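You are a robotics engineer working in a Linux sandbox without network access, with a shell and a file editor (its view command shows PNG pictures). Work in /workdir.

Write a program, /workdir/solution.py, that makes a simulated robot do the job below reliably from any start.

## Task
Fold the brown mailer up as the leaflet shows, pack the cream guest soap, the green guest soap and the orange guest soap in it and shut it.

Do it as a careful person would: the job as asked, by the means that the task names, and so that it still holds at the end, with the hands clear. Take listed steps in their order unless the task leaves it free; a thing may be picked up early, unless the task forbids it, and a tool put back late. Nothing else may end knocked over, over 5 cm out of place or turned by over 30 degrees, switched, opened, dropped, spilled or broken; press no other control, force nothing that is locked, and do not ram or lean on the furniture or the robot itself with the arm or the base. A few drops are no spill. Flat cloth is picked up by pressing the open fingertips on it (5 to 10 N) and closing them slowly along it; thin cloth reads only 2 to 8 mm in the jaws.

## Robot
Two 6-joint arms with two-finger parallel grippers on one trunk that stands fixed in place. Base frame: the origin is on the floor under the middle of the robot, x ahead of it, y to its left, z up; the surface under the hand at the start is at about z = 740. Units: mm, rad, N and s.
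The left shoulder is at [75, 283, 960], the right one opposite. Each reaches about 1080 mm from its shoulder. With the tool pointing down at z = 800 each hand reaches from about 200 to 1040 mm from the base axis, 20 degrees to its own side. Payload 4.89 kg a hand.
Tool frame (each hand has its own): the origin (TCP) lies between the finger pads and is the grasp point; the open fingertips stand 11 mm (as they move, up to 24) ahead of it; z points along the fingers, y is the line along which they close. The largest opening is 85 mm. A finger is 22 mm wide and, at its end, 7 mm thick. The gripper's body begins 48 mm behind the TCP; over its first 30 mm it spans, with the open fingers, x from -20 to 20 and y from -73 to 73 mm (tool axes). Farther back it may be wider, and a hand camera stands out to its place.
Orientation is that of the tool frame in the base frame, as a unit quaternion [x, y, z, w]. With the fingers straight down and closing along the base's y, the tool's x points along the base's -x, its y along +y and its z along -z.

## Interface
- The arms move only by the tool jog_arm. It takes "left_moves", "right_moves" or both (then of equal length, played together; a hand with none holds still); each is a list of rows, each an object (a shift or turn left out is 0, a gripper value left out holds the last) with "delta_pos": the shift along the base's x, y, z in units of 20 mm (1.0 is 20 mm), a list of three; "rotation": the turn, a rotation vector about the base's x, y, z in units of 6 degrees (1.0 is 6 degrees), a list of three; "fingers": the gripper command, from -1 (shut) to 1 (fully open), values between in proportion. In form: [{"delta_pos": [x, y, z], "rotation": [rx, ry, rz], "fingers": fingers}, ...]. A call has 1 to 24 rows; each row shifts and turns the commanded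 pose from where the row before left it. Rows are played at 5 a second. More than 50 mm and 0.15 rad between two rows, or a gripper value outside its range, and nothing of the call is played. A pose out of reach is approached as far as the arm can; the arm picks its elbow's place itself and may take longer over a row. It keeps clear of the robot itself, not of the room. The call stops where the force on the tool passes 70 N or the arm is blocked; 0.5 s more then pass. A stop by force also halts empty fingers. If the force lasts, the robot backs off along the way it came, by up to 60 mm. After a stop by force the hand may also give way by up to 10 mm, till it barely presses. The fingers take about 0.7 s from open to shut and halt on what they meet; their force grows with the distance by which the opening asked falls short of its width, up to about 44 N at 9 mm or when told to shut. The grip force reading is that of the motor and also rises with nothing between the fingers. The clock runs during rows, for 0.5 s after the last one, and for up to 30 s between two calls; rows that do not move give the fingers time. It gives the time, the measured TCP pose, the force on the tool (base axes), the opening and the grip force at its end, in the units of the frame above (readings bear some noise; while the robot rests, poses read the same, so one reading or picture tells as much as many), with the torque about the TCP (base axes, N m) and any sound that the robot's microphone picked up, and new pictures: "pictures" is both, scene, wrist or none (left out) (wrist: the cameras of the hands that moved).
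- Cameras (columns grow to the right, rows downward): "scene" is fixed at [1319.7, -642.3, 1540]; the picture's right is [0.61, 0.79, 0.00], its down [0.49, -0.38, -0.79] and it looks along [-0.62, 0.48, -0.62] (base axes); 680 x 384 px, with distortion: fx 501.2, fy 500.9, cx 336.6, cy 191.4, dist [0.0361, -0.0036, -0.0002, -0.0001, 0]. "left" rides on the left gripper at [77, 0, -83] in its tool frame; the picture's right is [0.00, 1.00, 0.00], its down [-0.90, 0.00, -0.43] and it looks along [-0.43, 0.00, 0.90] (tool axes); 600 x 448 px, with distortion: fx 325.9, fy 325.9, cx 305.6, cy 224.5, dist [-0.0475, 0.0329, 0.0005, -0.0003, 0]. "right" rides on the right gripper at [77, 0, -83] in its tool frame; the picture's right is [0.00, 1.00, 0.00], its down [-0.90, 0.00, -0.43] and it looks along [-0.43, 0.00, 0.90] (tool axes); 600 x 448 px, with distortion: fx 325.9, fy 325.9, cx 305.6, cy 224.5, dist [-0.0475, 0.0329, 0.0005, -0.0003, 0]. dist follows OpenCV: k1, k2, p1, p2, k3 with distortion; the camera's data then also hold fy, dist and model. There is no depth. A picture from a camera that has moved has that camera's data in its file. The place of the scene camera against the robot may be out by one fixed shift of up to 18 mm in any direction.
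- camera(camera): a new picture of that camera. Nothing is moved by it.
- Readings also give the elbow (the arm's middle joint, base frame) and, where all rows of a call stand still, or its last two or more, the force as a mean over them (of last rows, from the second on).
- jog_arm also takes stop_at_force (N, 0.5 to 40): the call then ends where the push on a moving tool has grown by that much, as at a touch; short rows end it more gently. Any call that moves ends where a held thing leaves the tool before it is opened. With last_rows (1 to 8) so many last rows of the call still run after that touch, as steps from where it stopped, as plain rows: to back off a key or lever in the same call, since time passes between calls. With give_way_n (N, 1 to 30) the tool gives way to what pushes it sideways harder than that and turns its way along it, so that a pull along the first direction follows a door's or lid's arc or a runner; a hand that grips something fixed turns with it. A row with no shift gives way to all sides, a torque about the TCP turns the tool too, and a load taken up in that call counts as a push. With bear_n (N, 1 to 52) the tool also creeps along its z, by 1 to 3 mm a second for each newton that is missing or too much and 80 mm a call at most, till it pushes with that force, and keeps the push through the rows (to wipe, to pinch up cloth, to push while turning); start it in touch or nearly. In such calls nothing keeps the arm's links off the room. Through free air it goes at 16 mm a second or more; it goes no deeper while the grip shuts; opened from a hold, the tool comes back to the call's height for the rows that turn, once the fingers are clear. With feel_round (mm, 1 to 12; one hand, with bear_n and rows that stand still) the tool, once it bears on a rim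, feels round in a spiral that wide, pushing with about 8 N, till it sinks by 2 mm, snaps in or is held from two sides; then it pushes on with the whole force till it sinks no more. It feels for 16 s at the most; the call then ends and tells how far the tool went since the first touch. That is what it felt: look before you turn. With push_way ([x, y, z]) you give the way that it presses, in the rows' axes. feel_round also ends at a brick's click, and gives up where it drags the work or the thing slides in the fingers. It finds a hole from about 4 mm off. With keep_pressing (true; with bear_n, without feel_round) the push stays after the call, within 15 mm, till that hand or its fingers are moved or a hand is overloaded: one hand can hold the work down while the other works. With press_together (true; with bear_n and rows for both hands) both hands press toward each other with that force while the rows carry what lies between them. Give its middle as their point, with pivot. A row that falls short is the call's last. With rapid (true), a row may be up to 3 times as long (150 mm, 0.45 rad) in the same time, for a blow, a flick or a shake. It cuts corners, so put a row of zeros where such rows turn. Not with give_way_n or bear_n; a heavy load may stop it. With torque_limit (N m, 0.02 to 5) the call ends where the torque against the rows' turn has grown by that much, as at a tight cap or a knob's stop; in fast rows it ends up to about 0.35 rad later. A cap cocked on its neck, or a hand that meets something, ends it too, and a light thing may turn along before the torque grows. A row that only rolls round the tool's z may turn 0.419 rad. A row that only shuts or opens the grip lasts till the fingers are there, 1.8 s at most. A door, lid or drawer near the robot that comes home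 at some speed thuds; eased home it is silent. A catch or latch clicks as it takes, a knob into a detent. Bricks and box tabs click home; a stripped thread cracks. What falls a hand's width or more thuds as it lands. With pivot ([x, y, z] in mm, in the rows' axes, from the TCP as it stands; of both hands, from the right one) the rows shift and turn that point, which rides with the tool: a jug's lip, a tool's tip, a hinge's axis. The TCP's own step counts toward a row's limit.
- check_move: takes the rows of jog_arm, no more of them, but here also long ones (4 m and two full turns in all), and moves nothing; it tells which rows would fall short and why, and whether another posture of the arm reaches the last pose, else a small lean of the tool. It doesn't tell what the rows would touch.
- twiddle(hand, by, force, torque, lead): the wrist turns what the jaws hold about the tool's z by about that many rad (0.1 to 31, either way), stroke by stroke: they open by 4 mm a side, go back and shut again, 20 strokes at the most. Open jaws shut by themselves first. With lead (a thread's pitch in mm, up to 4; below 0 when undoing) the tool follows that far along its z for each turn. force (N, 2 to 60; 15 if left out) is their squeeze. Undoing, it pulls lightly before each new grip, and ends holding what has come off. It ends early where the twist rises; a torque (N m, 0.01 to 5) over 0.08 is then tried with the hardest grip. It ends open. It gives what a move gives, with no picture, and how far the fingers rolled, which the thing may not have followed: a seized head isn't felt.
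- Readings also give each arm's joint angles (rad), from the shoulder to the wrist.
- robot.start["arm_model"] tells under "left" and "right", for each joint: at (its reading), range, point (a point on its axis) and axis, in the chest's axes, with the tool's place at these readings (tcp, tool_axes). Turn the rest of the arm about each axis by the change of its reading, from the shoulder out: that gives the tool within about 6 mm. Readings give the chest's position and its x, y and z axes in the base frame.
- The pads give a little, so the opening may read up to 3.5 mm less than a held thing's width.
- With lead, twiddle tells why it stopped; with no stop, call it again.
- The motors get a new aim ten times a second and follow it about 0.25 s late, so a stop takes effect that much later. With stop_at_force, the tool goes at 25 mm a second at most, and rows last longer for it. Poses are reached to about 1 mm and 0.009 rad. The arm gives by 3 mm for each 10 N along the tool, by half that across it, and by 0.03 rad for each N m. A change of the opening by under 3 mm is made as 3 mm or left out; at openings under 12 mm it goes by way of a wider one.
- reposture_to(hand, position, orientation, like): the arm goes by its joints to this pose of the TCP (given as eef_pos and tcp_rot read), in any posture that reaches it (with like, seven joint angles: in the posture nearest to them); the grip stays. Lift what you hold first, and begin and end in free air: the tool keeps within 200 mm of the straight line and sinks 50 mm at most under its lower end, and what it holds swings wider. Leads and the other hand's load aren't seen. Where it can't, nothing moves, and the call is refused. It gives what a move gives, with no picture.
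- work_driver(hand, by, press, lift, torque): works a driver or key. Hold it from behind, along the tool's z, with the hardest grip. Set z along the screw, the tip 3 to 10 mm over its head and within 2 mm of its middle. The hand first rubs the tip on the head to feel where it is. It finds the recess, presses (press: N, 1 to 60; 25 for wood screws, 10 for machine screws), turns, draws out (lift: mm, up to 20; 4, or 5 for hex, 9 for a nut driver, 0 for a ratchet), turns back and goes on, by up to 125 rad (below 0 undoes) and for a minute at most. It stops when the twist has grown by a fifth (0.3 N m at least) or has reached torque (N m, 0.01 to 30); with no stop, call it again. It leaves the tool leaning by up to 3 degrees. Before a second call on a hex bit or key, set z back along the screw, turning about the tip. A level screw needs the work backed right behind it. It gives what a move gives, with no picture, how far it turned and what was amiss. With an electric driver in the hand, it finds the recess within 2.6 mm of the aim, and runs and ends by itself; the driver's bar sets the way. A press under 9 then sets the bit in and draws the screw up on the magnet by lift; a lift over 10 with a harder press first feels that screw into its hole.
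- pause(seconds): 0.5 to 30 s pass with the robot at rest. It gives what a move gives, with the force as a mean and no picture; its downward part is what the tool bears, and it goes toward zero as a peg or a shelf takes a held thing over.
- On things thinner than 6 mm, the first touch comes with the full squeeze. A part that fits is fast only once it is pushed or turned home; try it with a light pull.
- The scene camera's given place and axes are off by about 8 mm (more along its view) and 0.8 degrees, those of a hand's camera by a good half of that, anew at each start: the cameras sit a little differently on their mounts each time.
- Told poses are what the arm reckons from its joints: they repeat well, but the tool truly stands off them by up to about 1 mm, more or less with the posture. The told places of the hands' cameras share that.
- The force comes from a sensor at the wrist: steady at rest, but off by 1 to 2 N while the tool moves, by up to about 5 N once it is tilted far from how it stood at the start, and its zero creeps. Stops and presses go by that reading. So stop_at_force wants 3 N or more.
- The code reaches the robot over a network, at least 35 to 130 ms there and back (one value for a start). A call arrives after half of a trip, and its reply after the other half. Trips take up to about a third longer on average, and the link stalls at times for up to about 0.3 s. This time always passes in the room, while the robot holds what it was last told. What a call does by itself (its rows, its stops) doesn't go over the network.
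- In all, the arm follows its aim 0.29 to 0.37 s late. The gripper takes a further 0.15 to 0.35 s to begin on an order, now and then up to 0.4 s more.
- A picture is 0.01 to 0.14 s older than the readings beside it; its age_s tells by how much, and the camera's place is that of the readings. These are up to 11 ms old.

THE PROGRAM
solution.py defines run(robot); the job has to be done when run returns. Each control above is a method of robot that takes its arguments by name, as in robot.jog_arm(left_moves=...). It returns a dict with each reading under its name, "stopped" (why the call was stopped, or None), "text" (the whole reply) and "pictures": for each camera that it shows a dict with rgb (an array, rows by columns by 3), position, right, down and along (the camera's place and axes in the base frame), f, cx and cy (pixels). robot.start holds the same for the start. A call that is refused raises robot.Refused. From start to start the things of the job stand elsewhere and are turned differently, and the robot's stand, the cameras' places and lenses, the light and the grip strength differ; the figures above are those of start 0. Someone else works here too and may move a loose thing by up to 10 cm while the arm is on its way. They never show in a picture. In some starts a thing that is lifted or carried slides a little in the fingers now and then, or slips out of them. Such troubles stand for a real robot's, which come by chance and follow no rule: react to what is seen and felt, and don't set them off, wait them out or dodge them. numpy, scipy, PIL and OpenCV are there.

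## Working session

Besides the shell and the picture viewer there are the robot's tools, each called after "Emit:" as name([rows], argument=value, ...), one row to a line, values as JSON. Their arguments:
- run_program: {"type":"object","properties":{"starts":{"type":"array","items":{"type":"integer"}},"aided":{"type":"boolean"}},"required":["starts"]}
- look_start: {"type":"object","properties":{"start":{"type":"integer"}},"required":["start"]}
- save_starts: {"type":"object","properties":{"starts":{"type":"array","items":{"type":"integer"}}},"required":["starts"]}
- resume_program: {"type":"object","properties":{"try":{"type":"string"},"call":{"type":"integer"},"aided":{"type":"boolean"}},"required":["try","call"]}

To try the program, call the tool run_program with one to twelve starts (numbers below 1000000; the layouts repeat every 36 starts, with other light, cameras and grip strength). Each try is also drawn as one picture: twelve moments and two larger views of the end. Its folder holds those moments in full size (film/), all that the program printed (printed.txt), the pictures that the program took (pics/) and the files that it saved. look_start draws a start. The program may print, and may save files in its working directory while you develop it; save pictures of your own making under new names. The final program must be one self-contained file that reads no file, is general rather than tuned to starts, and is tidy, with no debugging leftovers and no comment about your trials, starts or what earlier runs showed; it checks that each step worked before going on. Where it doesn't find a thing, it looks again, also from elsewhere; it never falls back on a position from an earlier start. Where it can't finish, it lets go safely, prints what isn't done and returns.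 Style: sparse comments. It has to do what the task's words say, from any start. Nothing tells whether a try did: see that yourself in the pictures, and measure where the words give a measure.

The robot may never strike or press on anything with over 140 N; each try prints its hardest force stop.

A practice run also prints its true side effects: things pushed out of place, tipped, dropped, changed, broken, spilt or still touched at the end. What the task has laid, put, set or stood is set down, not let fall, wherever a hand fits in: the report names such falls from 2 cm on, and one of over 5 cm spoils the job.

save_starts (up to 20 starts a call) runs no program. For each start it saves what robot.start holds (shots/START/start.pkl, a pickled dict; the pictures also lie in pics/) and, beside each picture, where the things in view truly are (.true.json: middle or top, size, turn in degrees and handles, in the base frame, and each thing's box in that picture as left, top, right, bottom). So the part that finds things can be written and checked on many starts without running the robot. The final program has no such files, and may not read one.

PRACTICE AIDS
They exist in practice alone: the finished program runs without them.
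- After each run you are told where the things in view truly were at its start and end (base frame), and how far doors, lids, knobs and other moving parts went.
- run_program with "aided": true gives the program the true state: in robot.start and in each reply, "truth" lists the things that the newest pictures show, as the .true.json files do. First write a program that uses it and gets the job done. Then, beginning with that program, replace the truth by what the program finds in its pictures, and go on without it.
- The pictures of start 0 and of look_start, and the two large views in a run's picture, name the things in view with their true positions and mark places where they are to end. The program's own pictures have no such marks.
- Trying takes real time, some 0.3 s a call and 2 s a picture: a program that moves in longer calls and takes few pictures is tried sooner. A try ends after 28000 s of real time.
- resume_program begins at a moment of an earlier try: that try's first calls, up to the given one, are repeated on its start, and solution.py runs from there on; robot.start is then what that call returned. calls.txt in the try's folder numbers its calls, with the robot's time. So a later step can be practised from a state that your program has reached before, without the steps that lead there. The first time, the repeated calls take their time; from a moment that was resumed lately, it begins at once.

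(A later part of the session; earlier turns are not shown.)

```bash
cd /workdir; cat dev/src/e_hands.py dev/src/f_paths.py dev/src/g_plan.py
```

```text
# ---------------------------------------------------------------- the hands

DOWN = Rotation.from_quat([0, 1, 0, 0])


def attitude(yaw, lean_x, lean_y):
    return Rotation.from_rotvec([-lean_y, lean_x, 0], degrees=True) * Rotation.from_euler('z', yaw, degrees=True) * DOWN


def tip_length(opening):
    return np.sqrt(57.5 ** 2 - (opening / 2 - 5.7) ** 2) - 33.2


def tool_pose(way):
    rotation = attitude(*way[3:6])
    return way[:3] - tip_length(way[6]) * rotation.apply([0, 0, 1]), rotation


def turned(way, degrees):
    c, s = cos_sin(degrees)
    x, y, z, yaw, lean_x, lean_y, opening = way
    return vec(c * x - s * y, s * x + c * y, z, yaw + degrees,
               c * lean_x - s * lean_y, s * lean_x + c * lean_y, opening)


def in_base(way, place):
    return shifted(turned(way, place[2]), place[0], place[1], TABLE)


def in_box(way, place):
    return turned(shifted(way, -place[0], -place[1], -TABLE), -place[2])


def shifted(way, x=0.0, y=0.0, z=0.0):
    return vec(*way) + [x, y, z, 0, 0, 0, 0]


def raised(way, z):
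    return vec(*way[:2], z, *way[3:])


def opened(way, opening):
    return vec(*way[:6], opening)


def backed(way, distance):
    return shifted(way, *-distance * attitude(*way[3:6]).apply([0, 0, 1]))


def mirrored(way, side):
    return vec(*way) * [1, side, 1, side, 1, side, 1]


def arm_joints(side, way):
    """Heading of the arm's plane, how far the arm is stretched, and balls (x, y, z, radius) along its outer part."""
    tcp, rotation = tool_pose(way)
    along = rotation.apply([0, 0, 1])
    base, wrist = vec(60, 420 * side, 960), tcp - 242 * along
    dx, dy = (wrist - base)[:2]
    heading = np.arctan2(dy, dx) + side * np.arcsin(134 / max(np.hypot(dx, dy), 140))
    ahead, aside = vec(np.cos(heading), np.sin(heading), 0), vec(-np.sin(heading), np.cos(heading), 0)
    link = np.cross(along, aside)
    knee = wrist - 100 * link / np.linalg.norm(link)
    end = knee + side * 127 * aside
    stretch = np.hypot((end - base) @ ahead, end[2] - base[2])
    lift = (np.arctan2(end[2] - base[2], (end - base) @ ahead)
            + np.arccos(min((425 ** 2 + stretch ** 2 - 392 ** 2) / (850 * stretch), 1)))
    elbow = base + 425 * (np.cos(lift) * ahead + vec(0, 0, np.sin(lift)))
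    links = [(tcp - 60 * along, wrist), (wrist, knee), (knee, end + side * 20 * aside), (end, elbow)]
    return np.degrees(heading), stretch, np.vstack([np.linspace(a, b, 12) for a, b in links])


class Blocked(Trouble):
    """A hand ran into something."""


class Hands:
    """Plays waypoints. A hand keeps its aim between moves, so an aim inside the work keeps pressing."""

    def __init__(self, robot):
        self.robot, self.reply = robot, robot.start
        self.place = vec(0, 0, 0)
        self.mounts = {side: np.zeros(6) for side in NAME}
        self.aim = {side: vec(0, 0, 0, 0, 0, 0, min(self.width(side), 85)) for side in NAME}
        self.aim = {side: self.measured(side) for side in NAME}
        self.clicks, self.blocked = 0, RIGHT

    def width(self, side):
        return self.reply[NAME[side] + '_grip_width']

    def force(self, side):
        return turned(vec(*self.reply[NAME[side] + '_force'], 0, 0, 0, 0), -self.place[2])[:3]

    def measured(self, side):
        rotation = Rotation.from_quat(self.reply[NAME[side] + '_tcp_rot'])
        along = rotation.apply([0, 0, 1])
        lean = -along[:2] / max(np.hypot(*along[:2]), 1e-9) * np.degrees(np.arccos(np.clip(-along[2], -1, 1)))
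        yaw = -(attitude(0, *lean).inv() * rotation).as_rotvec(degrees=True)[2]
        aim = self.aim[side]
        tips = vec(*self.reply[NAME[side] + '_eef_pos']) + tip_length(aim[6]) * along
        return vec(*tips, aim[3] + (yaw - aim[3] + 180) % 360 - 180, *lean, aim[6])

    def here(self, side):
        return in_box(self.aim[side], self.place)

    def move(self, side, ways, **options):
        """Moves one hand along waypoints that are written for the left side."""
        return self.go(**{NAME[side]: [mirrored(way, side) for way in ways]}, **options)

    def go(self, left=None, right=None, step=40.0, settle=0, carrying=False, jolts=0, **options):
        """Gives False if a carried thing was lost on the way. A few jolts to the idle hand are ridden out."""
        paths = {side: [self.aim[side]] + [in_base(way, self.place) for way in ways]
                 for side, ways in ((LEFT, left), (RIGHT, right)) if ways}
        todo = {side: [] for side in paths}
        for i in range(1, max(map(len, paths.values()))):
            legs = {side: (path[min(i, len(path)) - 1], path[min(i, len(path) - 1)]) for side, path in paths.items()}
            count = max(max(np.linalg.norm(tool_pose(b)[0] - tool_pose(a)[0]) / step,
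                            (abs(b[3] - a[3]) + np.linalg.norm(b[4:6] - a[4:6])) / 8, 1) for a, b in legs.values())
            for side, (a, b) in legs.items():
                todo[side] += list(np.linspace(a, b, int(np.ceil(count - 1e-6)) + 1)[1:])
        todo = {side: ways + ways[-1:] * settle for side, ways in todo.items()}
        return self.play(todo, options, dict(step=step, carrying=carrying, jolts=jolts))

    def play(self, todo, options, manner):
        while any(todo.values()):
            rows = {NAME[side] + '_moves': [self.row(a, b) for a, b in zip([self.aim[side]] + ways, ways[:24])]
                    for side, ways in todo.items()}
            self.reply = self.robot.jog_arm(**rows, **options)
            self.clicks += sum(line.count('click') for line in self.reply['text'].splitlines() if 'heard' in line)
            stop = self.reply['stopped'] or ''
            short = {side: text for side in todo for key, text in self.reply.items()
                     if f'{NAME[side]} hand out of reach' in key}
            report = stop + ''.join(short.values())
            done = int(re.search(r'row (\d+)|$', report).group(1) or 24)
            idle = {side: [self.aim[side]] for side in NAME if side not in todo}
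            self.aim.update({side: ways[:done][-1] for side, ways in todo.items()})
            todo = {side: ways[done:] or [self.aim[side]] * bool(stop) for side, ways in todo.items()}
            if not report:
                continue
            # A stop sets both aims back to where the hands are, falling short only that hand's.
            self.aim.update({side: self.measured(side) for side in (NAME if stop else short)})
            if not stop and any(todo.values()) and manner['jolts'] < 6:
                return self.resume(todo, **{**manner, 'jolts': manner['jolts'] + 0.3}, **options)
            lost, jolted = 'left the tool' in stop, any(f'({NAME[side]} hand)' in stop for side in idle)
            if stop and manner['jolts'] < 7:
                self.resume({side: ways for side, ways in idle.items() if self.pressing(side, ways[0])},
                            step=6, settle=1, jolts=max(manner['jolts'] + 1, 4))
            if lost and manner['carrying']:
                return False
            if (lost or jolted) and manner['jolts'] < 6:
                return self.resume(todo, **{**manner, 'jolts': manner['jolts'] + 1}, **options)
            if any(todo.values()) or float(re.search(r'short by ([\d.]+)|$', report).group(1) or 0) > 20:
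                self.blocked = min(todo)
                raise Blocked(report)
        return True

    def pressing(self, side, aim):
        return np.linalg.norm((aim - self.aim[side])[:3]) > 3

    def resume(self, ways, **options):
        ways = {NAME[side]: [in_box(way, self.place) for way in ways[side]] for side in ways}
        return self.go(**ways, **options) if ways else True

    @staticmethod
    def row(a, b):
        (start, was), (end, now) = tool_pose(a), tool_pose(b)
        return dict(delta_pos=((end - start) / 20).tolist(),
                    rotation=((now * was.inv()).as_rotvec(degrees=True) / 6).tolist(),
                    fingers=float(np.clip((b[6] - 43.1) / 42.3, -1, 1)))

    def wait(self, seconds):
        self.reply = self.robot.pause(seconds=seconds)

    def view(self, side):
        return View(self.robot.camera(camera=NAME[side])['pictures'][NAME[side]], self.mounts[side])

    def travel(self, side, way, height=240.0):
        """Up, across and down to a waypoint in free air."""
        here = self.here(side)
        height = max(height, here[2], way[2])
        self.arrive(side, [raised(here, height), raised(way, height), way])

    def arrive(self, side, ways):
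        """Comes to rest in free air and takes out what the aim has drifted by in stops and at the end of reach."""
        self.go(**{NAME[side]: ways}, settle=5)
        if np.abs(self.measured(side) - self.aim[side]).max() > 1.2 and np.linalg.norm(self.force(side)) < 8:
            self.aim[side] = self.measured(side)
            self.go(**{NAME[side]: ways[-1:]}, settle=1)

    def park(self, side):
        y, z = (560, 240) if side == LEFT else (self.place[1] - 320, 330)
        self.travel(side, in_box(vec(480, y, TABLE + z, -60 * side, 0, 0, 60), self.place))

    def hold(self, side, way, force, push=(0, 0)):
        """Pins the mailer to the table from just above the waypoint, ready for a push along the table."""
        self.go(**{NAME[side]: [shifted(way, z=14)]})
        rest = self.force(side)
        self.go(**{NAME[side]: [shifted(way, z=-5)]}, step=10, settle=1)
        missing = vec(-push[0], -push[1], force) - (self.force(side) - rest)
        self.go(**{NAME[side]: [shifted(self.here(side), *-missing / [3.5, 3.5, 2.2])]}, settle=1)
        if (self.force(side) - rest)[2] < force / 2:
            raise Blocked('nothing to hold the mailer by')


# ---------------------------------------------------------------- paths

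ABOVE = vec(50, 0, 255, 0, 16, 0, 85)
BEHIND = vec(-73, 0, 306, 0, 0, 0, 85)
# Views from three sides tell how a hand's camera truly sits.
ROUND = [(-170, 0, 290, 0, 0, 0, 85), (-95, 40, 290, -90, 0, 0, 85), (-95, -40, 290, 90, 0, 0, 85)]

ON_LID = vec(-145, 62, 0, -45, 0, 30, 0)
BEHIND_FRONT = vec(-22, 67, 0, -90, -10, 25, 0)
BEFORE_BACK = vec(0, 75, 0, -90, 25, 20, 0)
ON_SIDE = vec(0, 178, 0, -90, 0, 20, 76)
ON_FLOOR = vec(5, 35, 0, -90, 7, 6, 0)
ON_WALL = vec(8, 102, 55, -90, 0, 20, 46)
ON_EARS = vec(6, 98, 56, -90, 0, 20, 50)
UPRIGHT_ON_WALL = vec(14, 95, 57, -90, 0, 0, 30)

SLOTS = [vec(-2, -52, 16, -180, 8, 12, 46), vec(-2, 52, 16, -180, 8, -12, 46), vec(-2, 0, 24, -180, 8, 0, 46)]

# Creases spring back by two fifths, so whatever has to stand square is folded to about 150 degrees.
EARS = {
    'back ear': [(-88, 136, 16, -110, 0, 32, 0), (-60, 138, 16, -110, 0, 32, 0), (-40, 135, 16, -120, 5, 30, 0),
                 (-24, 122, 15, -135, 12, 25, 0), (-19, 102, 14, -145, 15, 20, 0), (-19, 82, 12, -150, 18, 12, 0),
                 (-23, 68, 11, -150, 20, 8, 0), (-27, 62, 11, -150, 20, 5, 0)],
    'front ear': [(88, 134, 18, -150, 0, 0, 0), (60, 136, 16, -150, 0, 0, 0), (40, 135, 14, -150, 0, 5, 0),
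                  (22, 124, 12, -150, 0, 10, 0), (16, 106, 12, -150, 0, 10, 0), (15, 86, 10, -150, 5, 5, 0),
                  (16, 70, 9, -150, 5, 0, 0), (19, 65, 9, -150, 5, 0, 0)],
}
WING = [(-80, 111, 92, -130, 0, 32, 0), (-57, 120, 92, -135, 8, 27, 0), (-40, 116, 92, -145, 18, 20, 0),
        (-28, 105, 92, -150, 22, 17, 0), (-22, 89, 92, -150, 24, 15, 0), (-25, 75, 92, -150, 25, 14, 0),
        (-33, 63, 92, -150, 26, 14, 0)]
# (lid, flap, mm along the flap, lean) while the lid is brought down
TUCK = [(18, 86, 37, 4), (32, 90, 37, 0), (45, 97, 37, 0), (56, 107, 37, 6), (63, 115, 36, 10), (67, 116, 34, 11),
        (73, 112, 27, 10), (78, 106, 19, 6)]


def fingertip(distance, z, direction, aside, yaw, lean=0.0):
    """Shut fingers whose inner tip edge lies at a distance from the origin, leaning outward."""
    c, s = cos_sin(lean)
    way = turned(vec(distance + 11 * c, aside, z - 11 * s, 0, lean, 0, 0), direction)
    way[3] = yaw
    return way


def on_long_wall(angle, direction, y, lean=0.0):
    c, s = cos_sin(angle)
    return fingertip(56.5 + 44 * c + 1.5 * s, 1.5 + 44 * s - 1.5 * c, direction, y * cos_sin(direction)[0], 0, lean)


def pinching_flap(back, flap, y, radius=162.0):
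    """The grip on the flap while back wall and lid stand in line at an angle."""
    c, s = cos_sin(back)
    flap_c, flap_s = cos_sin(back + flap)
    return vec(-56.5 - radius * c - 18.5 * flap_c, y, 1.5 + radius * s + 18.5 * flap_s, 90, back + flap - 90, 0, 0)


def jaws(inner, outer, z, lean=0):
    """Fingers on either side of a side wall."""
    return vec(0, (inner + outer) / 2, z, -180, 0, lean, (outer - inner) / cos_sin(lean)[0])


def within_reach(way, leaning=False):
    """A base-frame waypoint of the left hand, moved or leaned toward the shoulder as far as need be."""
    inward = vec(60, 420) - way[:2]
    inward /= np.linalg.norm(inward)
    step = vec(0, 0, 0, 0, *inward, 0) if leaning else vec(*5 * inward, 0, 0, 0, 0, 0)
    for count in range(80):
        if arm_joints(LEFT, way + count * step)[1] <= 803:
            return way + count * step
    raise Trouble('the soap is out of reach')


def soap_grip(soap, yaw, endwise):
    """As near to the yaw as may be, leaning toward the camera as the hand will have to in the box."""
    turn, z, opening = (90, 15, 85) if endwise else (0, 11, 64)
    yaw += (soap[2] + turn - yaw + 90) % 180 - 90
    return within_reach(vec(*soap[:2], TABLE + z, yaw, *-8 * vec(*cos_sin(yaw)), opening), leaning=True)


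def tucking(lid, flap, along, lean=0.0, yaw=0.0, opening=0.0, ahead=0.0):
    """The hand with its point so far ahead of the flap's face, along mm from the flap's crease."""
    c, s = cos_sin(90 - lid)
    flap_c, flap_s = cos_sin(90 - lid - flap)
    x, z = -55.6 + 109 * c + along * flap_c - 1.5 * flap_s, 54.5 + 109 * s + along * flap_s + 1.5 * flap_c
    ahead -= opening / 2
    return vec(x + ahead * cos_sin(lean)[0], 0, z - ahead * cos_sin(lean)[1], yaw, lean, 0, opening)
# ---------------------------------------------------------------- where to work

# Footprints as (rear, front, half width)
FLAT_SHAPE = [(-58, 58, 211), (-220, 108, 147)]
WALLED_SHAPE = [(-58, 58, 211), (-70, 70, 147)]
BOX_SHAPE = [(-62, 62, 100)]


def flat_poses():
    ways = [pinching_flap(20, 40, -15), pinching_flap(114, 10, -15), fingertip(118, 0, 0, -24, 0), ABOVE]
    return [(RIGHT, way) for way in ways] + [(LEFT, way) for way in (BEFORE_BACK, ON_SIDE, *ROUND[:2])]


def side_poses(side):
    ways = [*EARS['back ear'][:6], *EARS['front ear'][:5], jaws(185, 185, 20), jaws(80, 80, 20),
            fingertip(218, 0, 90, 0, -90), ON_WALL]
    return [(side, way) for way in ways] + [(-side, ON_FLOOR), (RIGHT, raised(ABOVE, 330))]


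def last_poses():
    ways = [shifted(WING[0], y=50, z=20), WING[0], *[shifted(way, z=-12) for way in WING[1:5]], shifted(WING[3], y=30)]
    return ([(side, way) for side in NAME for way in ways] + [(LEFT, way) for way in (ON_WALL, *SLOTS)]
            + [(RIGHT, UPRIGHT_ON_WALL), (RIGHT, raised(ABOVE, 330))])


class Room:
    """The table's near edge, the leaflet on the right and the low things around the blank."""

    def __init__(self, edge, things, place):
        self.edge, self.things, self.start = edge, things, place
        right = things[(things[:, 1] < place[1] - 100) & (things[:, 0] < place[0] + 60)]
        self.leaflet = right[(right @ [0.4, 1]).argmax()] if len(right) > 100 else vec(0, -1000)
        left = things[things[:, 1] > place[1] + 100]
        self.tray = np.median(left, 0) if len(left) > 100 else place[:2] + [-50, 350]
        # The leaflet is a tent, 265 mm high and 190 mm deep.
        self.tent = cKDTree(np.vstack([np.linspace((foot, 0), (-124, 265), 40) for foot in (0, -190)])
                            + [self.leaflet[0], TABLE])

    def lane(self, x, y, shape, margin=25):
        """The range of y near y in which the mailer fits at x; a single value where it is tight."""
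        low, high = -np.inf, np.inf
        for rear, front, half in shape:
            beside = self.things[(self.things[:, 0] > x + rear - margin) & (self.things[:, 0] < x + front + margin), 1]
            low = max(low, beside[beside < y].max(initial=-np.inf) + half + margin)
            high = min(high, beside[beside > y].min(initial=np.inf) - half - margin)
        return (low, high) if low < high else ((low + high) / 2,) * 2

    def route(self, start, goal, shape):
        """Places on the way to the goal: along the gap between the things, and across where it is widest."""
        if goal[0] > start[0]:
            return self.route(goal, start, shape)[::-1]
        places, y = [], start[1]
        for x in np.linspace(start[0], goal[0], int((start[0] - goal[0]) / 12) + 2):
            y = np.clip(min(y + 4, max(goal[1], y)), *self.lane(x, y, shape))
            places.append(vec(x, y, 0))
        last = np.clip(goal[1], *self.lane(x, y, shape))
        return places + [vec(x, step, 0) for step in np.linspace(y, last, int(abs(last - y) / 20) + 2)[1:]]

    def flat_place(self, start):
        """Within easy reach of both arms, with as much room at the sides as there is."""
        def merit(goal):
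            place = self.route(start, goal, FLAT_SHAPE)[-1]
            aside = abs(place[1] - start[1] - 30) + abs(place[0] - 620) / 2
            return min(self.margin(place, flat_poses(), FLAT_SHAPE), 20) - 0.05 * aside

        xs = np.arange(start[0] - 20, min(self.edge + 140, start[0] - 21), -15)
        return max(((x, start[1] + y) for x in xs for y in (30, 60, 90)), key=merit)

    def margin(self, place, poses, shape):
        """The least room in mm that the arms have to their limits and the leaflet, and the mailer to other things."""
        x, y = (self.things - place[:2]).T
        margins = [np.hypot(np.maximum(0, np.maximum(rear - x, x - front)), np.maximum(0, np.abs(y) - half))
                   .min(initial=99) - 12 for rear, front, half in shape]
        for side, way in poses:
            way = in_base(mirrored(way, side), place)
            heading, stretch, balls = arm_joints(side, way)
            margins += [stretch - 152, 810 - stretch, 5 * (175 - abs(way[3] - heading))]
            if side == RIGHT:
                beside = np.maximum(balls[:, 1] - self.leaflet[1], 0)
                margins.append(np.hypot(self.tent.query(balls[:, [0, 2]])[0], beside).min() - 44)
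        return min(margins)

    def best_place(self, now, poses, shape):
        """A place near the table's edge that suits the poses; the present one if it will do."""
        def merit(place):
            return min(self.margin(place, poses, shape), 30) - 0.02 * np.linalg.norm(place[:2] - now[:2])

        best = max((vec(self.edge + x, y, 0) for x in (58, 90, 120, 160) for y in range(-100, 300, 12)), key=merit)
        return now if abs(now[2]) < 4 and merit(now) > merit(best) - 8 else best
```

Emit:
run_program(starts=[1024,1025,1026,1027,1028,1029,1030,1031,1032,1033,1034,1035])

```text
start 1024: the program ran to its end; ended at 1096 s after 413 calls; force stops 0; side effects: none; picture: runs/083_start1024/film.png
truly, at the start (base frame, mm): brown mailer middle [790.0, -210.0, 741.0], turned 90.0 degrees; cream guest soap middle [847.0, 78.0, 755.0], turned 72.0 degrees; brown mailer inside top [786.0, -210.0, 743.0], turned 90.0 degrees; green guest soap middle [778.0, 104.0, 755.0], turned 67.0 degrees; orange guest soap middle [708.0, 129.0, 755.0], turned 71.0 degrees; brown mailer left lid wing middle [624.0, -316.0, 741.0], turned to 0.0 degrees (shut 90.0, open 0.0); brown mailer tuck flap middle [548.0, -210.0, 741.0], turned to -0.0 degrees (shut 90.0, open 0.0); brown mailer lid middle [625.0, -210.0, 741.0], turned to -0.0 degrees (shut 90.0, open 0.0); brown mailer left back ear middle [708.0, -330.0, 741.0], turned to 0.0 degrees (shut 90.0, open 0.0); brown mailer back wall middle [707.0, -210.0, 741.0], turned to -0.0 degrees (shut 90.0, open 0.0); brown mailer right lid wing middle [624.0, -104.0, 741.0], turned to 0.0 degrees (shut 90.0, open 0.0); guest soap tray middle [778.0, 104.0, 746.0], turned 70.0 degrees; brown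 mailer left outer wall middle [790.0, -335.0, 741.0], turned to -0.0 degrees (shut 90.0, open 0.0); brown mailer left wall top middle [790.0, -365.0, 741.0], turned to 0.0 degrees (shut 90.0, open 0.0); brown mailer left inner wall middle [790.0, -394.0, 741.0], turned to 0.0 degrees (shut 90.0, open 0.0); brown mailer right back ear middle [708.0, -91.0, 741.0], turned to 0.0 degrees (shut 90.0, open 0.0)
truly, at the end (base frame, mm): brown mailer middle [448.0, -20.0, 741.0], turned 90.0 degrees; cream guest soap middle [444.0, -73.0, 754.0], turned -1.0 degrees; brown mailer inside top [444.0, -20.0, 743.0], turned 90.0 degrees; green guest soap middle [446.0, 32.0, 754.0], turned 0.0 degrees; orange guest soap middle [445.0, -21.0, 754.0], turned 1.0 degrees; brown mailer left wall top middle [448.0, -116.0, 794.0], turned to 94.8 degrees (shut 90.0, open 0.0); brown mailer left outer wall middle [448.0, -119.0, 768.0], turned to 89.5 degrees (shut 90.0, open 0.0); brown mailer left lid wing middle [448.0, -108.0, 773.0], turned to 87.8 degrees (shut 90.0, open 0.0); brown mailer left inner wall middle [448.0, -112.0, 768.0], turned to 85.3 degrees (shut 90.0, open 0.0); mailer leaflet middle [528.0, -647.0, 873.0], turned 90.0 degrees; brown mailer lid middle [447.0, -20.0, 792.0], turned to 91.3 degrees (shut 90.0, open 0.0)
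truly, parts that move: brown mailer left lid wing turns from 90 (shut) to 0 (open) degrees: 0 at the start, -3.6 to 141.2 on the way, 87.8 at the end; brown mailer tuck flap turns from 90 (shut) to 0 (open) degrees: -0 at the start, -0 to 111.1 on the way, 88.2 at the end; brown mailer lid turns from 90 (shut) to 0 (open) degrees: -0 at the start, -1.5 to 91.3 on the way, 91.3 at the end; brown mailer left back ear turns from 90 (shut) to 0 (open) degrees: 0 at the start, -12.7 to 151.4 on the way, 89.5 at the end; brown mailer back wall turns from 90 (shut) to 0 (open) degrees: -0 at the start, -0.1 to 148.4 on the way, 91.1 at the end; brown mailer right lid wing turns from 90 (shut) to 0 (open) degrees: 0 at the start, -14.8 to 143.5 on the way, 88.8 at the end; brown mailer left outer wall turns from 90 (shut) to 0 (open) degrees: -0 at the start, -0.1 to 90.5 on the way, 89.5 at the end; brown mailer left wall top turns from 90 (shut) to 0 (open) degrees: 0 at the start, -2.3 to 97.9 on the way, 94.8 at the end
The mailer is folded, holds the three soaps and is shut.

start 1025: the program ran to its end; ended at 1061 s after 407 calls; force stops 0; side effects: none; picture: runs/083_start1025/film.png
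truly, at the start (base frame, mm): brown mailer middle [790.0, -210.0, 741.0], turned 90.0 degrees; cream guest soap middle [720.0, 221.0, 755.0], turned 142.0 degrees; brown mailer inside top [786.0, -210.0, 743.0], turned 90.0 degrees; green guest soap middle [673.0, 165.0, 755.0], turned 137.0 degrees; orange guest soap middle [625.0, 108.0, 755.0], turned 141.0 degrees; brown mailer left lid wing middle [624.0, -316.0, 741.0], turned to 0.0 degrees (shut 90.0, open 0.0); brown mailer left back ear middle [708.0, -330.0, 741.0], turned to 0.0 degrees (shut 90.0, open 0.0); brown mailer left wall top middle [790.0, -365.0, 741.0], turned to 0.0 degrees (shut 90.0, open 0.0); brown mailer left inner wall middle [790.0, -394.0, 741.0], turned to 0.0 degrees (shut 90.0, open 0.0); brown mailer left outer wall middle [790.0, -335.0, 741.0], turned to -0.0 degrees (shut 90.0, open 0.0); brown mailer lid middle [625.0, -210.0, 741.0], turned to -0.0 degrees (shut 90.0, open 0.0); brown mailer back wall middle [707.0, -210.0, 741.0], turned to -0.0 degrees (shut 90.0, open 0.0); brown mailer tuck flap middle [548.0, -210.0, 741.0], turned to -0.0 degrees (shut 90.0, open 0.0); guest soap tray middle [673.0, 165.0, 746.0], turned 140.0 degrees; mailer leaflet middle [506.0, -643.0, 873.0], turned 88.0 degrees; brown mailer left front ear middle [872.0, -330.0, 741.0], turned to -0.0 degrees (shut 90.0, open 0.0)
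truly, at the end (base frame, mm): brown mailer middle [413.0, 4.0, 741.0], turned 91.0 degrees; cream guest soap middle [415.0, -47.0, 754.0], turned 0.0 degrees; brown mailer inside top [409.0, 4.0, 743.0], turned 91.0 degrees; green guest soap middle [410.0, 55.0, 754.0], turned 0.0 degrees; orange guest soap middle [411.0, 5.0, 754.0], turned -1.0 degrees; brown mailer left wall top middle [415.0, -91.0, 794.0], turned to 93.7 degrees (shut 90.0, open 0.0); brown mailer left outer wall middle [415.0, -94.0, 768.0], turned to 89.5 degrees (shut 90.0, open 0.0); brown mailer left lid wing middle [415.0, -83.0, 773.0], turned to 88.8 degrees (shut 90.0, open 0.0); brown mailer left inner wall middle [415.0, -87.0, 768.0], turned to 85.5 degrees (shut 90.0, open 0.0); mailer leaflet middle [506.0, -643.0, 873.0], turned 88.0 degrees; brown mailer lid middle [413.0, 4.0, 792.0], turned to 91.4 degrees (shut 90.0, open 0.0)
truly, parts that move: brown mailer left lid wing turns from 90 (shut) to 0 (open) degrees: 0 at the start, -1.5 to 142.6 on the way, 88.8 at the end; brown mailer left back ear turns from 90 (shut) to 0 (open) degrees: 0 at the start, -27.8 to 153.2 on the way, 89.5 at the end; brown mailer left wall top turns from 90 (shut) to 0 (open) degrees: 0 at the start, -2.4 to 98.4 on the way, 93.7 at the end; brown mailer left inner wall turns from 90 (shut) to 0 (open) degrees: 0 at the start, 0 to 108.3 on the way, 85.5 at the end; brown mailer left outer wall turns from 90 (shut) to 0 (open) degrees: -0 at the start, -0.1 to 90.5 on the way, 89.5 at the end; brown mailer lid turns from 90 (shut) to 0 (open) degrees: -0 at the start, -1.3 to 91.5 on the way, 91.4 at the end; brown mailer back wall turns from 90 (shut) to 0 (open) degrees: -0 at the start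, -0.1 to 147.9 on the way, 91 at the end; brown mailer tuck flap turns from 90 (shut) to 0 (open) degrees: -0 at the start, -0 to 112.2 on the way, 88 at the end
The mailer is folded, holds the three soaps and is shut.

start 1026: the program ran to its end; ended at 1060 s after 408 calls; force stops 0; side effects: none; picture: runs/083_start1026/film.png
truly, at the start (base frame, mm): brown mailer middle [790.0, -210.0, 741.0], turned 90.0 degrees; cream guest soap middle [692.0, 150.0, 755.0], turned -77.0 degrees; brown mailer inside top [786.0, -210.0, 743.0], turned 90.0 degrees; green guest soap middle [765.0, 164.0, 755.0], turned -82.0 degrees; orange guest soap middle [837.0, 178.0, 755.0], turned -78.0 degrees; brown mailer left lid wing middle [624.0, -316.0, 741.0], turned to 0.0 degrees (shut 90.0, open 0.0); brown mailer lid middle [625.0, -210.0, 741.0], turned to -0.0 degrees (shut 90.0, open 0.0); brown mailer back wall middle [707.0, -210.0, 741.0], turned to -0.0 degrees (shut 90.0, open 0.0); brown mailer tuck flap middle [548.0, -210.0, 741.0], turned to -0.0 degrees (shut 90.0, open 0.0); brown mailer left back ear middle [708.0, -330.0, 741.0], turned to 0.0 degrees (shut 90.0, open 0.0); brown mailer right lid wing middle [624.0, -104.0, 741.0], turned to 0.0 degrees (shut 90.0, open 0.0); brown mailer left outer wall middle [790.0, -335.0, 741.0], turned to -0.0 degrees (shut 90.0, open 0.0); brown mailer right back ear middle [708.0, -91.0, 741.0], turned to 0.0 degrees (shut 90.0, open 0.0); brown mailer left wall top middle [790.0, -365.0, 741.0], turned to 0.0 degrees (shut 90.0, open 0.0); brown mailer left inner wall middle [790.0, -394.0, 741.0], turned to 0.0 degrees (shut 90.0, open 0.0); guest soap tray middle [765.0, 164.0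, 746.0], turned -79.0 degrees
truly, at the end (base frame, mm): brown mailer middle [446.0, -8.0, 741.0], turned 91.0 degrees; cream guest soap middle [443.0, -62.0, 754.0], turned 179.0 degrees; brown mailer inside top [442.0, -8.0, 743.0], turned 91.0 degrees; green guest soap middle [443.0, 48.0, 754.0], turned -177.0 degrees; orange guest soap middle [442.0, -8.0, 754.0], turned -180.0 degrees; brown mailer left wall top middle [447.0, -103.0, 794.0], turned to 93.6 degrees (shut 90.0, open 0.0); brown mailer left outer wall middle [447.0, -106.0, 768.0], turned to 89.5 degrees (shut 90.0, open 0.0); brown mailer left lid wing middle [447.0, -95.0, 773.0], turned to 88.8 degrees (shut 90.0, open 0.0); brown mailer left inner wall middle [447.0, -99.0, 768.0], turned to 85.6 degrees (shut 90.0, open 0.0); mailer leaflet middle [522.0, -645.0, 873.0], turned 93.0 degrees; brown mailer lid middle [445.0, -8.0, 792.0], turned to 91.4 degrees (shut 90.0, open 0.0)
truly, parts that move: brown mailer left lid wing turns from 90 (shut) to 0 (open) degrees: 0 at the start, -1.7 to 142.1 on the way, 88.8 at the end; brown mailer lid turns from 90 (shut) to 0 (open) degrees: -0 at the start, -1.5 to 91.4 on the way, 91.4 at the end; brown mailer back wall turns from 90 (shut) to 0 (open) degrees: -0 at the start, -0.2 to 148.5 on the way, 91.1 at the end; brown mailer tuck flap turns from 90 (shut) to 0 (open) degrees: -0 at the start, -0 to 110 on the way, 88.1 at the end; brown mailer left back ear turns from 90 (shut) to 0 (open) degrees: 0 at the start, -29.4 to 151.5 on the way, 89.5 at the end; brown mailer right lid wing turns from 90 (shut) to 0 (open) degrees: 0 at the start, -14.7 to 141.7 on the way, 88.8 at the end; brown mailer left outer wall turns from 90 (shut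) to 0 (open) degrees: -0 at the start, -0.1 to 90.5 on the way, 89.5 at the end; brown mailer right back ear turns from 90 (shut) to 0 (open) degrees: 0 at the start, -29.4 to 151.6 on the way, 89.5 at the end
The mailer is folded, holds the three soaps and is shut.

start 1027: the program ran to its end; ended at 1121 s after 419 calls; force stops 0; side effects: none; picture: runs/083_start1027/film.png
truly, at the start (base frame, mm): brown mailer middle [840.0, -110.0, 741.0], turned 90.0 degrees; cream guest soap middle [918.0, 351.0, 755.0], turned 165.0 degrees; brown mailer inside top [836.0, -110.0, 743.0], turned 90.0 degrees; green guest soap middle [897.0, 280.0, 755.0], turned 160.0 degrees; orange guest soap middle [875.0, 209.0, 755.0], turned 164.0 degrees; brown mailer left lid wing middle [674.0, -216.0, 741.0], turned to 0.0 degrees (shut 90.0, open 0.0); brown mailer left back ear middle [758.0, -230.0, 741.0], turned to 0.0 degrees (shut 90.0, open 0.0); brown mailer lid middle [676.0, -110.0, 741.0], turned to -0.0 degrees (shut 90.0, open 0.0); brown mailer tuck flap middle [598.0, -110.0, 741.0], turned to -0.0 degrees (shut 90.0, open 0.0); brown mailer left wall top middle [840.0, -265.0, 741.0], turned to 0.0 degrees (shut 90.0, open 0.0); brown mailer left inner wall middle [840.0, -294.0, 741.0], turned to 0.0 degrees (shut 90.0, open 0.0); brown mailer left outer wall middle [840.0, -235.0, 741.0], turned to -0.0 degrees (shut 90.0, open 0.0); brown mailer back wall middle [757.0, -110.0, 741.0], turned to -0.0 degrees (shut 90.0, open 0.0); mailer leaflet middle [542.0, -540.0, 873.0], turned 91.0 degrees; brown mailer right lid wing middle [674.0, -4.0, 741.0], turned to 0.0 degrees (shut 90.0, open 0.0); guest soap tray middle [897.0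, 280.0, 746.0], turned 163.0 degrees
truly, at the end (base frame, mm): brown mailer middle [468.0, 5.0, 741.0], turned 89.0 degrees; cream guest soap middle [466.0, -46.0, 754.0], turned 1.0 degrees; brown mailer inside top [464.0, 5.0, 743.0], turned 89.0 degrees; green guest soap middle [471.0, 60.0, 754.0], turned -3.0 degrees; orange guest soap middle [468.0, 5.0, 754.0], turned -4.0 degrees; mailer leaflet middle [542.0, -540.0, 873.0], turned 91.0 degrees; brown mailer left wall top middle [467.0, -90.0, 794.0], turned to 94.9 degrees (shut 90.0, open 0.0); brown mailer left outer wall middle [467.0, -94.0, 768.0], turned to 89.5 degrees (shut 90.0, open 0.0); brown mailer left lid wing middle [467.0, -83.0, 773.0], turned to 87.6 degrees (shut 90.0, open 0.0); brown mailer left inner wall middle [467.0, -87.0, 768.0], turned to 85.4 degrees (shut 90.0, open 0.0); brown mailer lid middle [468.0, 5.0, 792.0], turned to 91.5 degrees (shut 90.0, open 0.0)
truly, parts that move: brown mailer left lid wing turns from 90 (shut) to 0 (open) degrees: 0 at the start, -1.5 to 140.2 on the way, 87.6 at the end; brown mailer left back ear turns from 90 (shut) to 0 (open) degrees: 0 at the start, -29.7 to 151.4 on the way, 89.5 at the end; brown mailer lid turns from 90 (shut) to 0 (open) degrees: -0 at the start, -1.5 to 91.5 on the way, 91.5 at the end; brown mailer tuck flap turns from 90 (shut) to 0 (open) degrees: -0 at the start, -0 to 109.5 on the way, 88 at the end; brown mailer left wall top turns from 90 (shut) to 0 (open) degrees: 0 at the start, -0.7 to 97.9 on the way, 94.9 at the end; brown mailer left inner wall turns from 90 (shut) to 0 (open) degrees: 0 at the start, 0 to 109.7 on the way, 85.4 at the end; brown mailer left outer wall turns from 90 (shut) to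 0 (open) degrees: -0 at the start, -0.1 to 90.5 on the way, 89.5 at the end; brown mailer back wall turns from 90 (shut) to 0 (open) degrees: -0 at the start, -0.1 to 148.6 on the way, 90.9 at the end
The mailer is folded, holds the three soaps and is shut.

start 1028: the program ran to its end; ended at 1091 s after 410 calls; force stops 0; side effects: none; picture: runs/083_start1028/film.png
truly, at the start (base frame, mm): brown mailer middle [890.0, -210.0, 741.0], turned 90.0 degrees; cream guest soap middle [715.0, 141.0, 755.0], turned -62.0 degrees; brown mailer inside top [886.0, -210.0, 743.0], turned 90.0 degrees; green guest soap middle [781.0, 173.0, 755.0], turned -67.0 degrees; orange guest soap middle [848.0, 206.0, 755.0], turned -63.0 degrees; brown mailer tuck flap middle [648.0, -210.0, 741.0], turned to -0.0 degrees (shut 90.0, open 0.0); brown mailer lid middle [725.0, -210.0, 741.0], turned to -0.0 degrees (shut 90.0, open 0.0); brown mailer left lid wing middle [724.0, -316.0, 741.0], turned to 0.0 degrees (shut 90.0, open 0.0); brown mailer right lid wing middle [724.0, -104.0, 741.0], turned to 0.0 degrees (shut 90.0, open 0.0); guest soap tray middle [781.0, 173.0, 746.0], turned -64.0 degrees; brown mailer back wall middle [807.0, -210.0, 741.0], turned to -0.0 degrees (shut 90.0, open 0.0)
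truly, at the end (base frame, mm): brown mailer middle [516.0, -8.0, 741.0], turned 93.0 degrees; cream guest soap middle [521.0, -61.0, 754.0], turned -175.0 degrees; brown mailer inside top [512.0, -8.0, 743.0], turned 93.0 degrees; green guest soap middle [514.0, 43.0, 754.0], turned -178.0 degrees; orange guest soap middle [517.0, -10.0, 754.0], turned -174.0 degrees; brown mailer left wall top middle [522.0, -103.0, 794.0], turned to 92.8 degrees (shut 90.0, open 0.0); brown mailer left outer wall middle [522.0, -106.0, 768.0], turned to 89.5 degrees (shut 90.0, open 0.0); brown mailer left lid wing middle [521.0, -95.0, 773.0], turned to 88.8 degrees (shut 90.0, open 0.0); brown mailer left inner wall middle [521.0, -99.0, 768.0], turned to 86.5 degrees (shut 90.0, open 0.0); brown mailer lid middle [515.0, -8.0, 792.0], turned to 91.5 degrees (shut 90.0, open 0.0); mailer leaflet middle [606.0, -651.0, 873.0], turned 90.0 degrees
truly, parts that move: brown mailer tuck flap turns from 90 (shut) to 0 (open) degrees: -0 at the start, -0 to 113.1 on the way, 88 at the end; brown mailer lid turns from 90 (shut) to 0 (open) degrees: -0 at the start, -1.4 to 91.5 on the way, 91.5 at the end; brown mailer left lid wing turns from 90 (shut) to 0 (open) degrees: 0 at the start, -2.5 to 145 on the way, 88.8 at the end; brown mailer right lid wing turns from 90 (shut) to 0 (open) degrees: 0 at the start, -12.6 to 142.2 on the way, 88.8 at the end; brown mailer back wall turns from 90 (shut) to 0 (open) degrees: -0 at the start, -0.1 to 147.8 on the way, 90.9 at the end; brown mailer left back ear turns from 90 (shut) to 0 (open) degrees: 0 at the start, -27.8 to 152.4 on the way, 89.5 at the end; brown mailer right back ear turns from 90 (shut) to 0 (open) degrees: 0 at the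 start, -27.8 to 155.5 on the way, 89.5 at the end; brown mailer left outer wall turns from 90 (shut) to 0 (open) degrees: -0 at the start, -0.1 to 90.5 on the way, 89.5 at the end
The mailer is folded, holds the three soaps and is shut.

start 1029: the program ran to its end; ended at 1092 s after 422 calls; force stops 1, the hardest at 70 N; side effects: none; picture: runs/083_start1029/film.png
truly, at the start (base frame, mm): brown mailer middle [790.0, -110.0, 741.0], turned 90.0 degrees; cream guest soap middle [712.0, 364.0, 755.0], turned 162.0 degrees; brown mailer inside top [786.0, -110.0, 743.0], turned 90.0 degrees; green guest soap middle [687.0, 295.0, 755.0], turned 157.0 degrees; orange guest soap middle [661.0, 225.0, 755.0], turned 161.0 degrees; guest soap tray middle [687.0, 295.0, 746.0], turned 160.0 degrees; brown mailer tuck flap middle [548.0, -110.0, 741.0], turned to -0.0 degrees (shut 90.0, open 0.0); brown mailer left lid wing middle [624.0, -216.0, 741.0], turned to 0.0 degrees (shut 90.0, open 0.0); brown mailer lid middle [626.0, -110.0, 741.0], turned to -0.0 degrees (shut 90.0, open 0.0); brown mailer left back ear middle [708.0, -230.0, 741.0], turned to 0.0 degrees (shut 90.0, open 0.0); brown mailer back wall middle [707.0, -110.0, 741.0], turned to -0.0 degrees (shut 90.0, open 0.0); brown mailer right lid wing middle [624.0, -4.0, 741.0], turned to 0.0 degrees (shut 90.0, open 0.0); brown mailer right back ear middle [708.0, 9.0, 741.0], turned to 0.0 degrees (shut 90.0, open 0.0); brown mailer left outer wall middle [790.0, -235.0, 741.0], turned to -0.0 degrees (shut 90.0, open 0.0); brown mailer left wall top middle [790.0, -265.0, 741.0], turned to 0.0 degrees (shut 90.0, open 0.0); brown mailer left inner wall middle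 [790.0, -294.0, 741.0], turned to 0.0 degrees (shut 90.0, open 0.0)
truly, at the end (base frame, mm): brown mailer middle [448.0, 21.0, 741.0], turned 89.0 degrees; cream guest soap middle [446.0, -36.0, 754.0], turned -3.0 degrees; brown mailer inside top [444.0, 21.0, 743.0], turned 89.0 degrees; green guest soap middle [449.0, 78.0, 754.0], turned 0.0 degrees; orange guest soap middle [447.0, 21.0, 754.0], turned 1.0 degrees; mailer leaflet middle [481.0, -534.0, 873.0], turned 90.0 degrees; brown mailer left wall top middle [445.0, -74.0, 794.0], turned to 94.9 degrees (shut 90.0, open 0.0); brown mailer left outer wall middle [445.0, -77.0, 768.0], turned to 89.5 degrees (shut 90.0, open 0.0); brown mailer left lid wing middle [446.0, -66.0, 773.0], turned to 87.7 degrees (shut 90.0, open 0.0); brown mailer left inner wall middle [446.0, -71.0, 768.0], turned to 85.4 degrees (shut 90.0, open 0.0); guest soap tray middle [687.0, 295.0, 746.0], turned 160.0 degrees; brown mailer lid middle [447.0, 21.0, 792.0], turned to 91.2 degrees (shut 90.0, open 0.0)
truly, parts that move: brown mailer tuck flap turns from 90 (shut) to 0 (open) degrees: -0 at the start, -0 to 112.5 on the way, 88.3 at the end; brown mailer left lid wing turns from 90 (shut) to 0 (open) degrees: 0 at the start, -1.9 to 140.9 on the way, 87.7 at the end; brown mailer lid turns from 90 (shut) to 0 (open) degrees: -0 at the start, -1.4 to 91.2 on the way, 91.2 at the end; brown mailer left back ear turns from 90 (shut) to 0 (open) degrees: 0 at the start, -28.1 to 151.9 on the way, 89.5 at the end; brown mailer back wall turns from 90 (shut) to 0 (open) degrees: -0 at the start, -0.1 to 148.2 on the way, 91.2 at the end; brown mailer right lid wing turns from 90 (shut) to 0 (open) degrees: 0 at the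 start, -10.4 to 142.1 on the way, 88.8 at the end; brown mailer right back ear turns from 90 (shut) to 0 (open) degrees: 0 at the start, -28.1 to 150.4 on the way, 89.5 at the end; brown mailer left outer wall turns from 90 (shut) to 0 (open) degrees: -0 at the start, -0.1 to 90.5 on the way, 89.5 at the end
The mailer is folded, holds the three soaps and is shut.

start 1030: the program ran to its end; ended at 1102 s after 418 calls; force stops 0; side effects: none; picture: runs/083_start1030/film.png
truly, at the start (base frame, mm): brown mailer middle [740.0, -60.0, 741.0], turned 90.0 degrees; cream guest soap middle [708.0, 251.0, 755.0], turned -21.0 degrees; brown mailer inside top [736.0, -60.0, 743.0], turned 90.0 degrees; green guest soap middle [737.0, 319.0, 755.0], turned -26.0 degrees; orange guest soap middle [766.0, 387.0, 755.0], turned -22.0 degrees; brown mailer lid middle [576.0, -60.0, 741.0], turned to -0.0 degrees (shut 90.0, open 0.0); brown mailer tuck flap middle [498.0, -60.0, 741.0], turned to -0.0 degrees (shut 90.0, open 0.0); brown mailer left lid wing middle [574.0, -166.0, 741.0], turned to 0.0 degrees (shut 90.0, open 0.0); brown mailer back wall middle [657.0, -60.0, 741.0], turned to -0.0 degrees (shut 90.0, open 0.0); brown mailer left back ear middle [658.0, -180.0, 741.0], turned to 0.0 degrees (shut 90.0, open 0.0); brown mailer right lid wing middle [574.0, 46.0, 741.0], turned to 0.0 degrees (shut 90.0, open 0.0); brown mailer right back ear middle [658.0, 60.0, 741.0], turned to 0.0 degrees (shut 90.0, open 0.0); guest soap tray middle [737.0, 319.0, 746.0], turned -23.0 degrees; brown mailer left outer wall middle [740.0, -185.0, 741.0], turned to -0.0 degrees (shut 90.0, open 0.0); brown mailer left wall top middle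 [740.0, -215.0, 741.0], turned to 0.0 degrees (shut 90.0, open 0.0); brown mailer left inner wall middle [740.0, -244.0, 741.0], turned to 0.0 degrees (shut 90.0, open 0.0)
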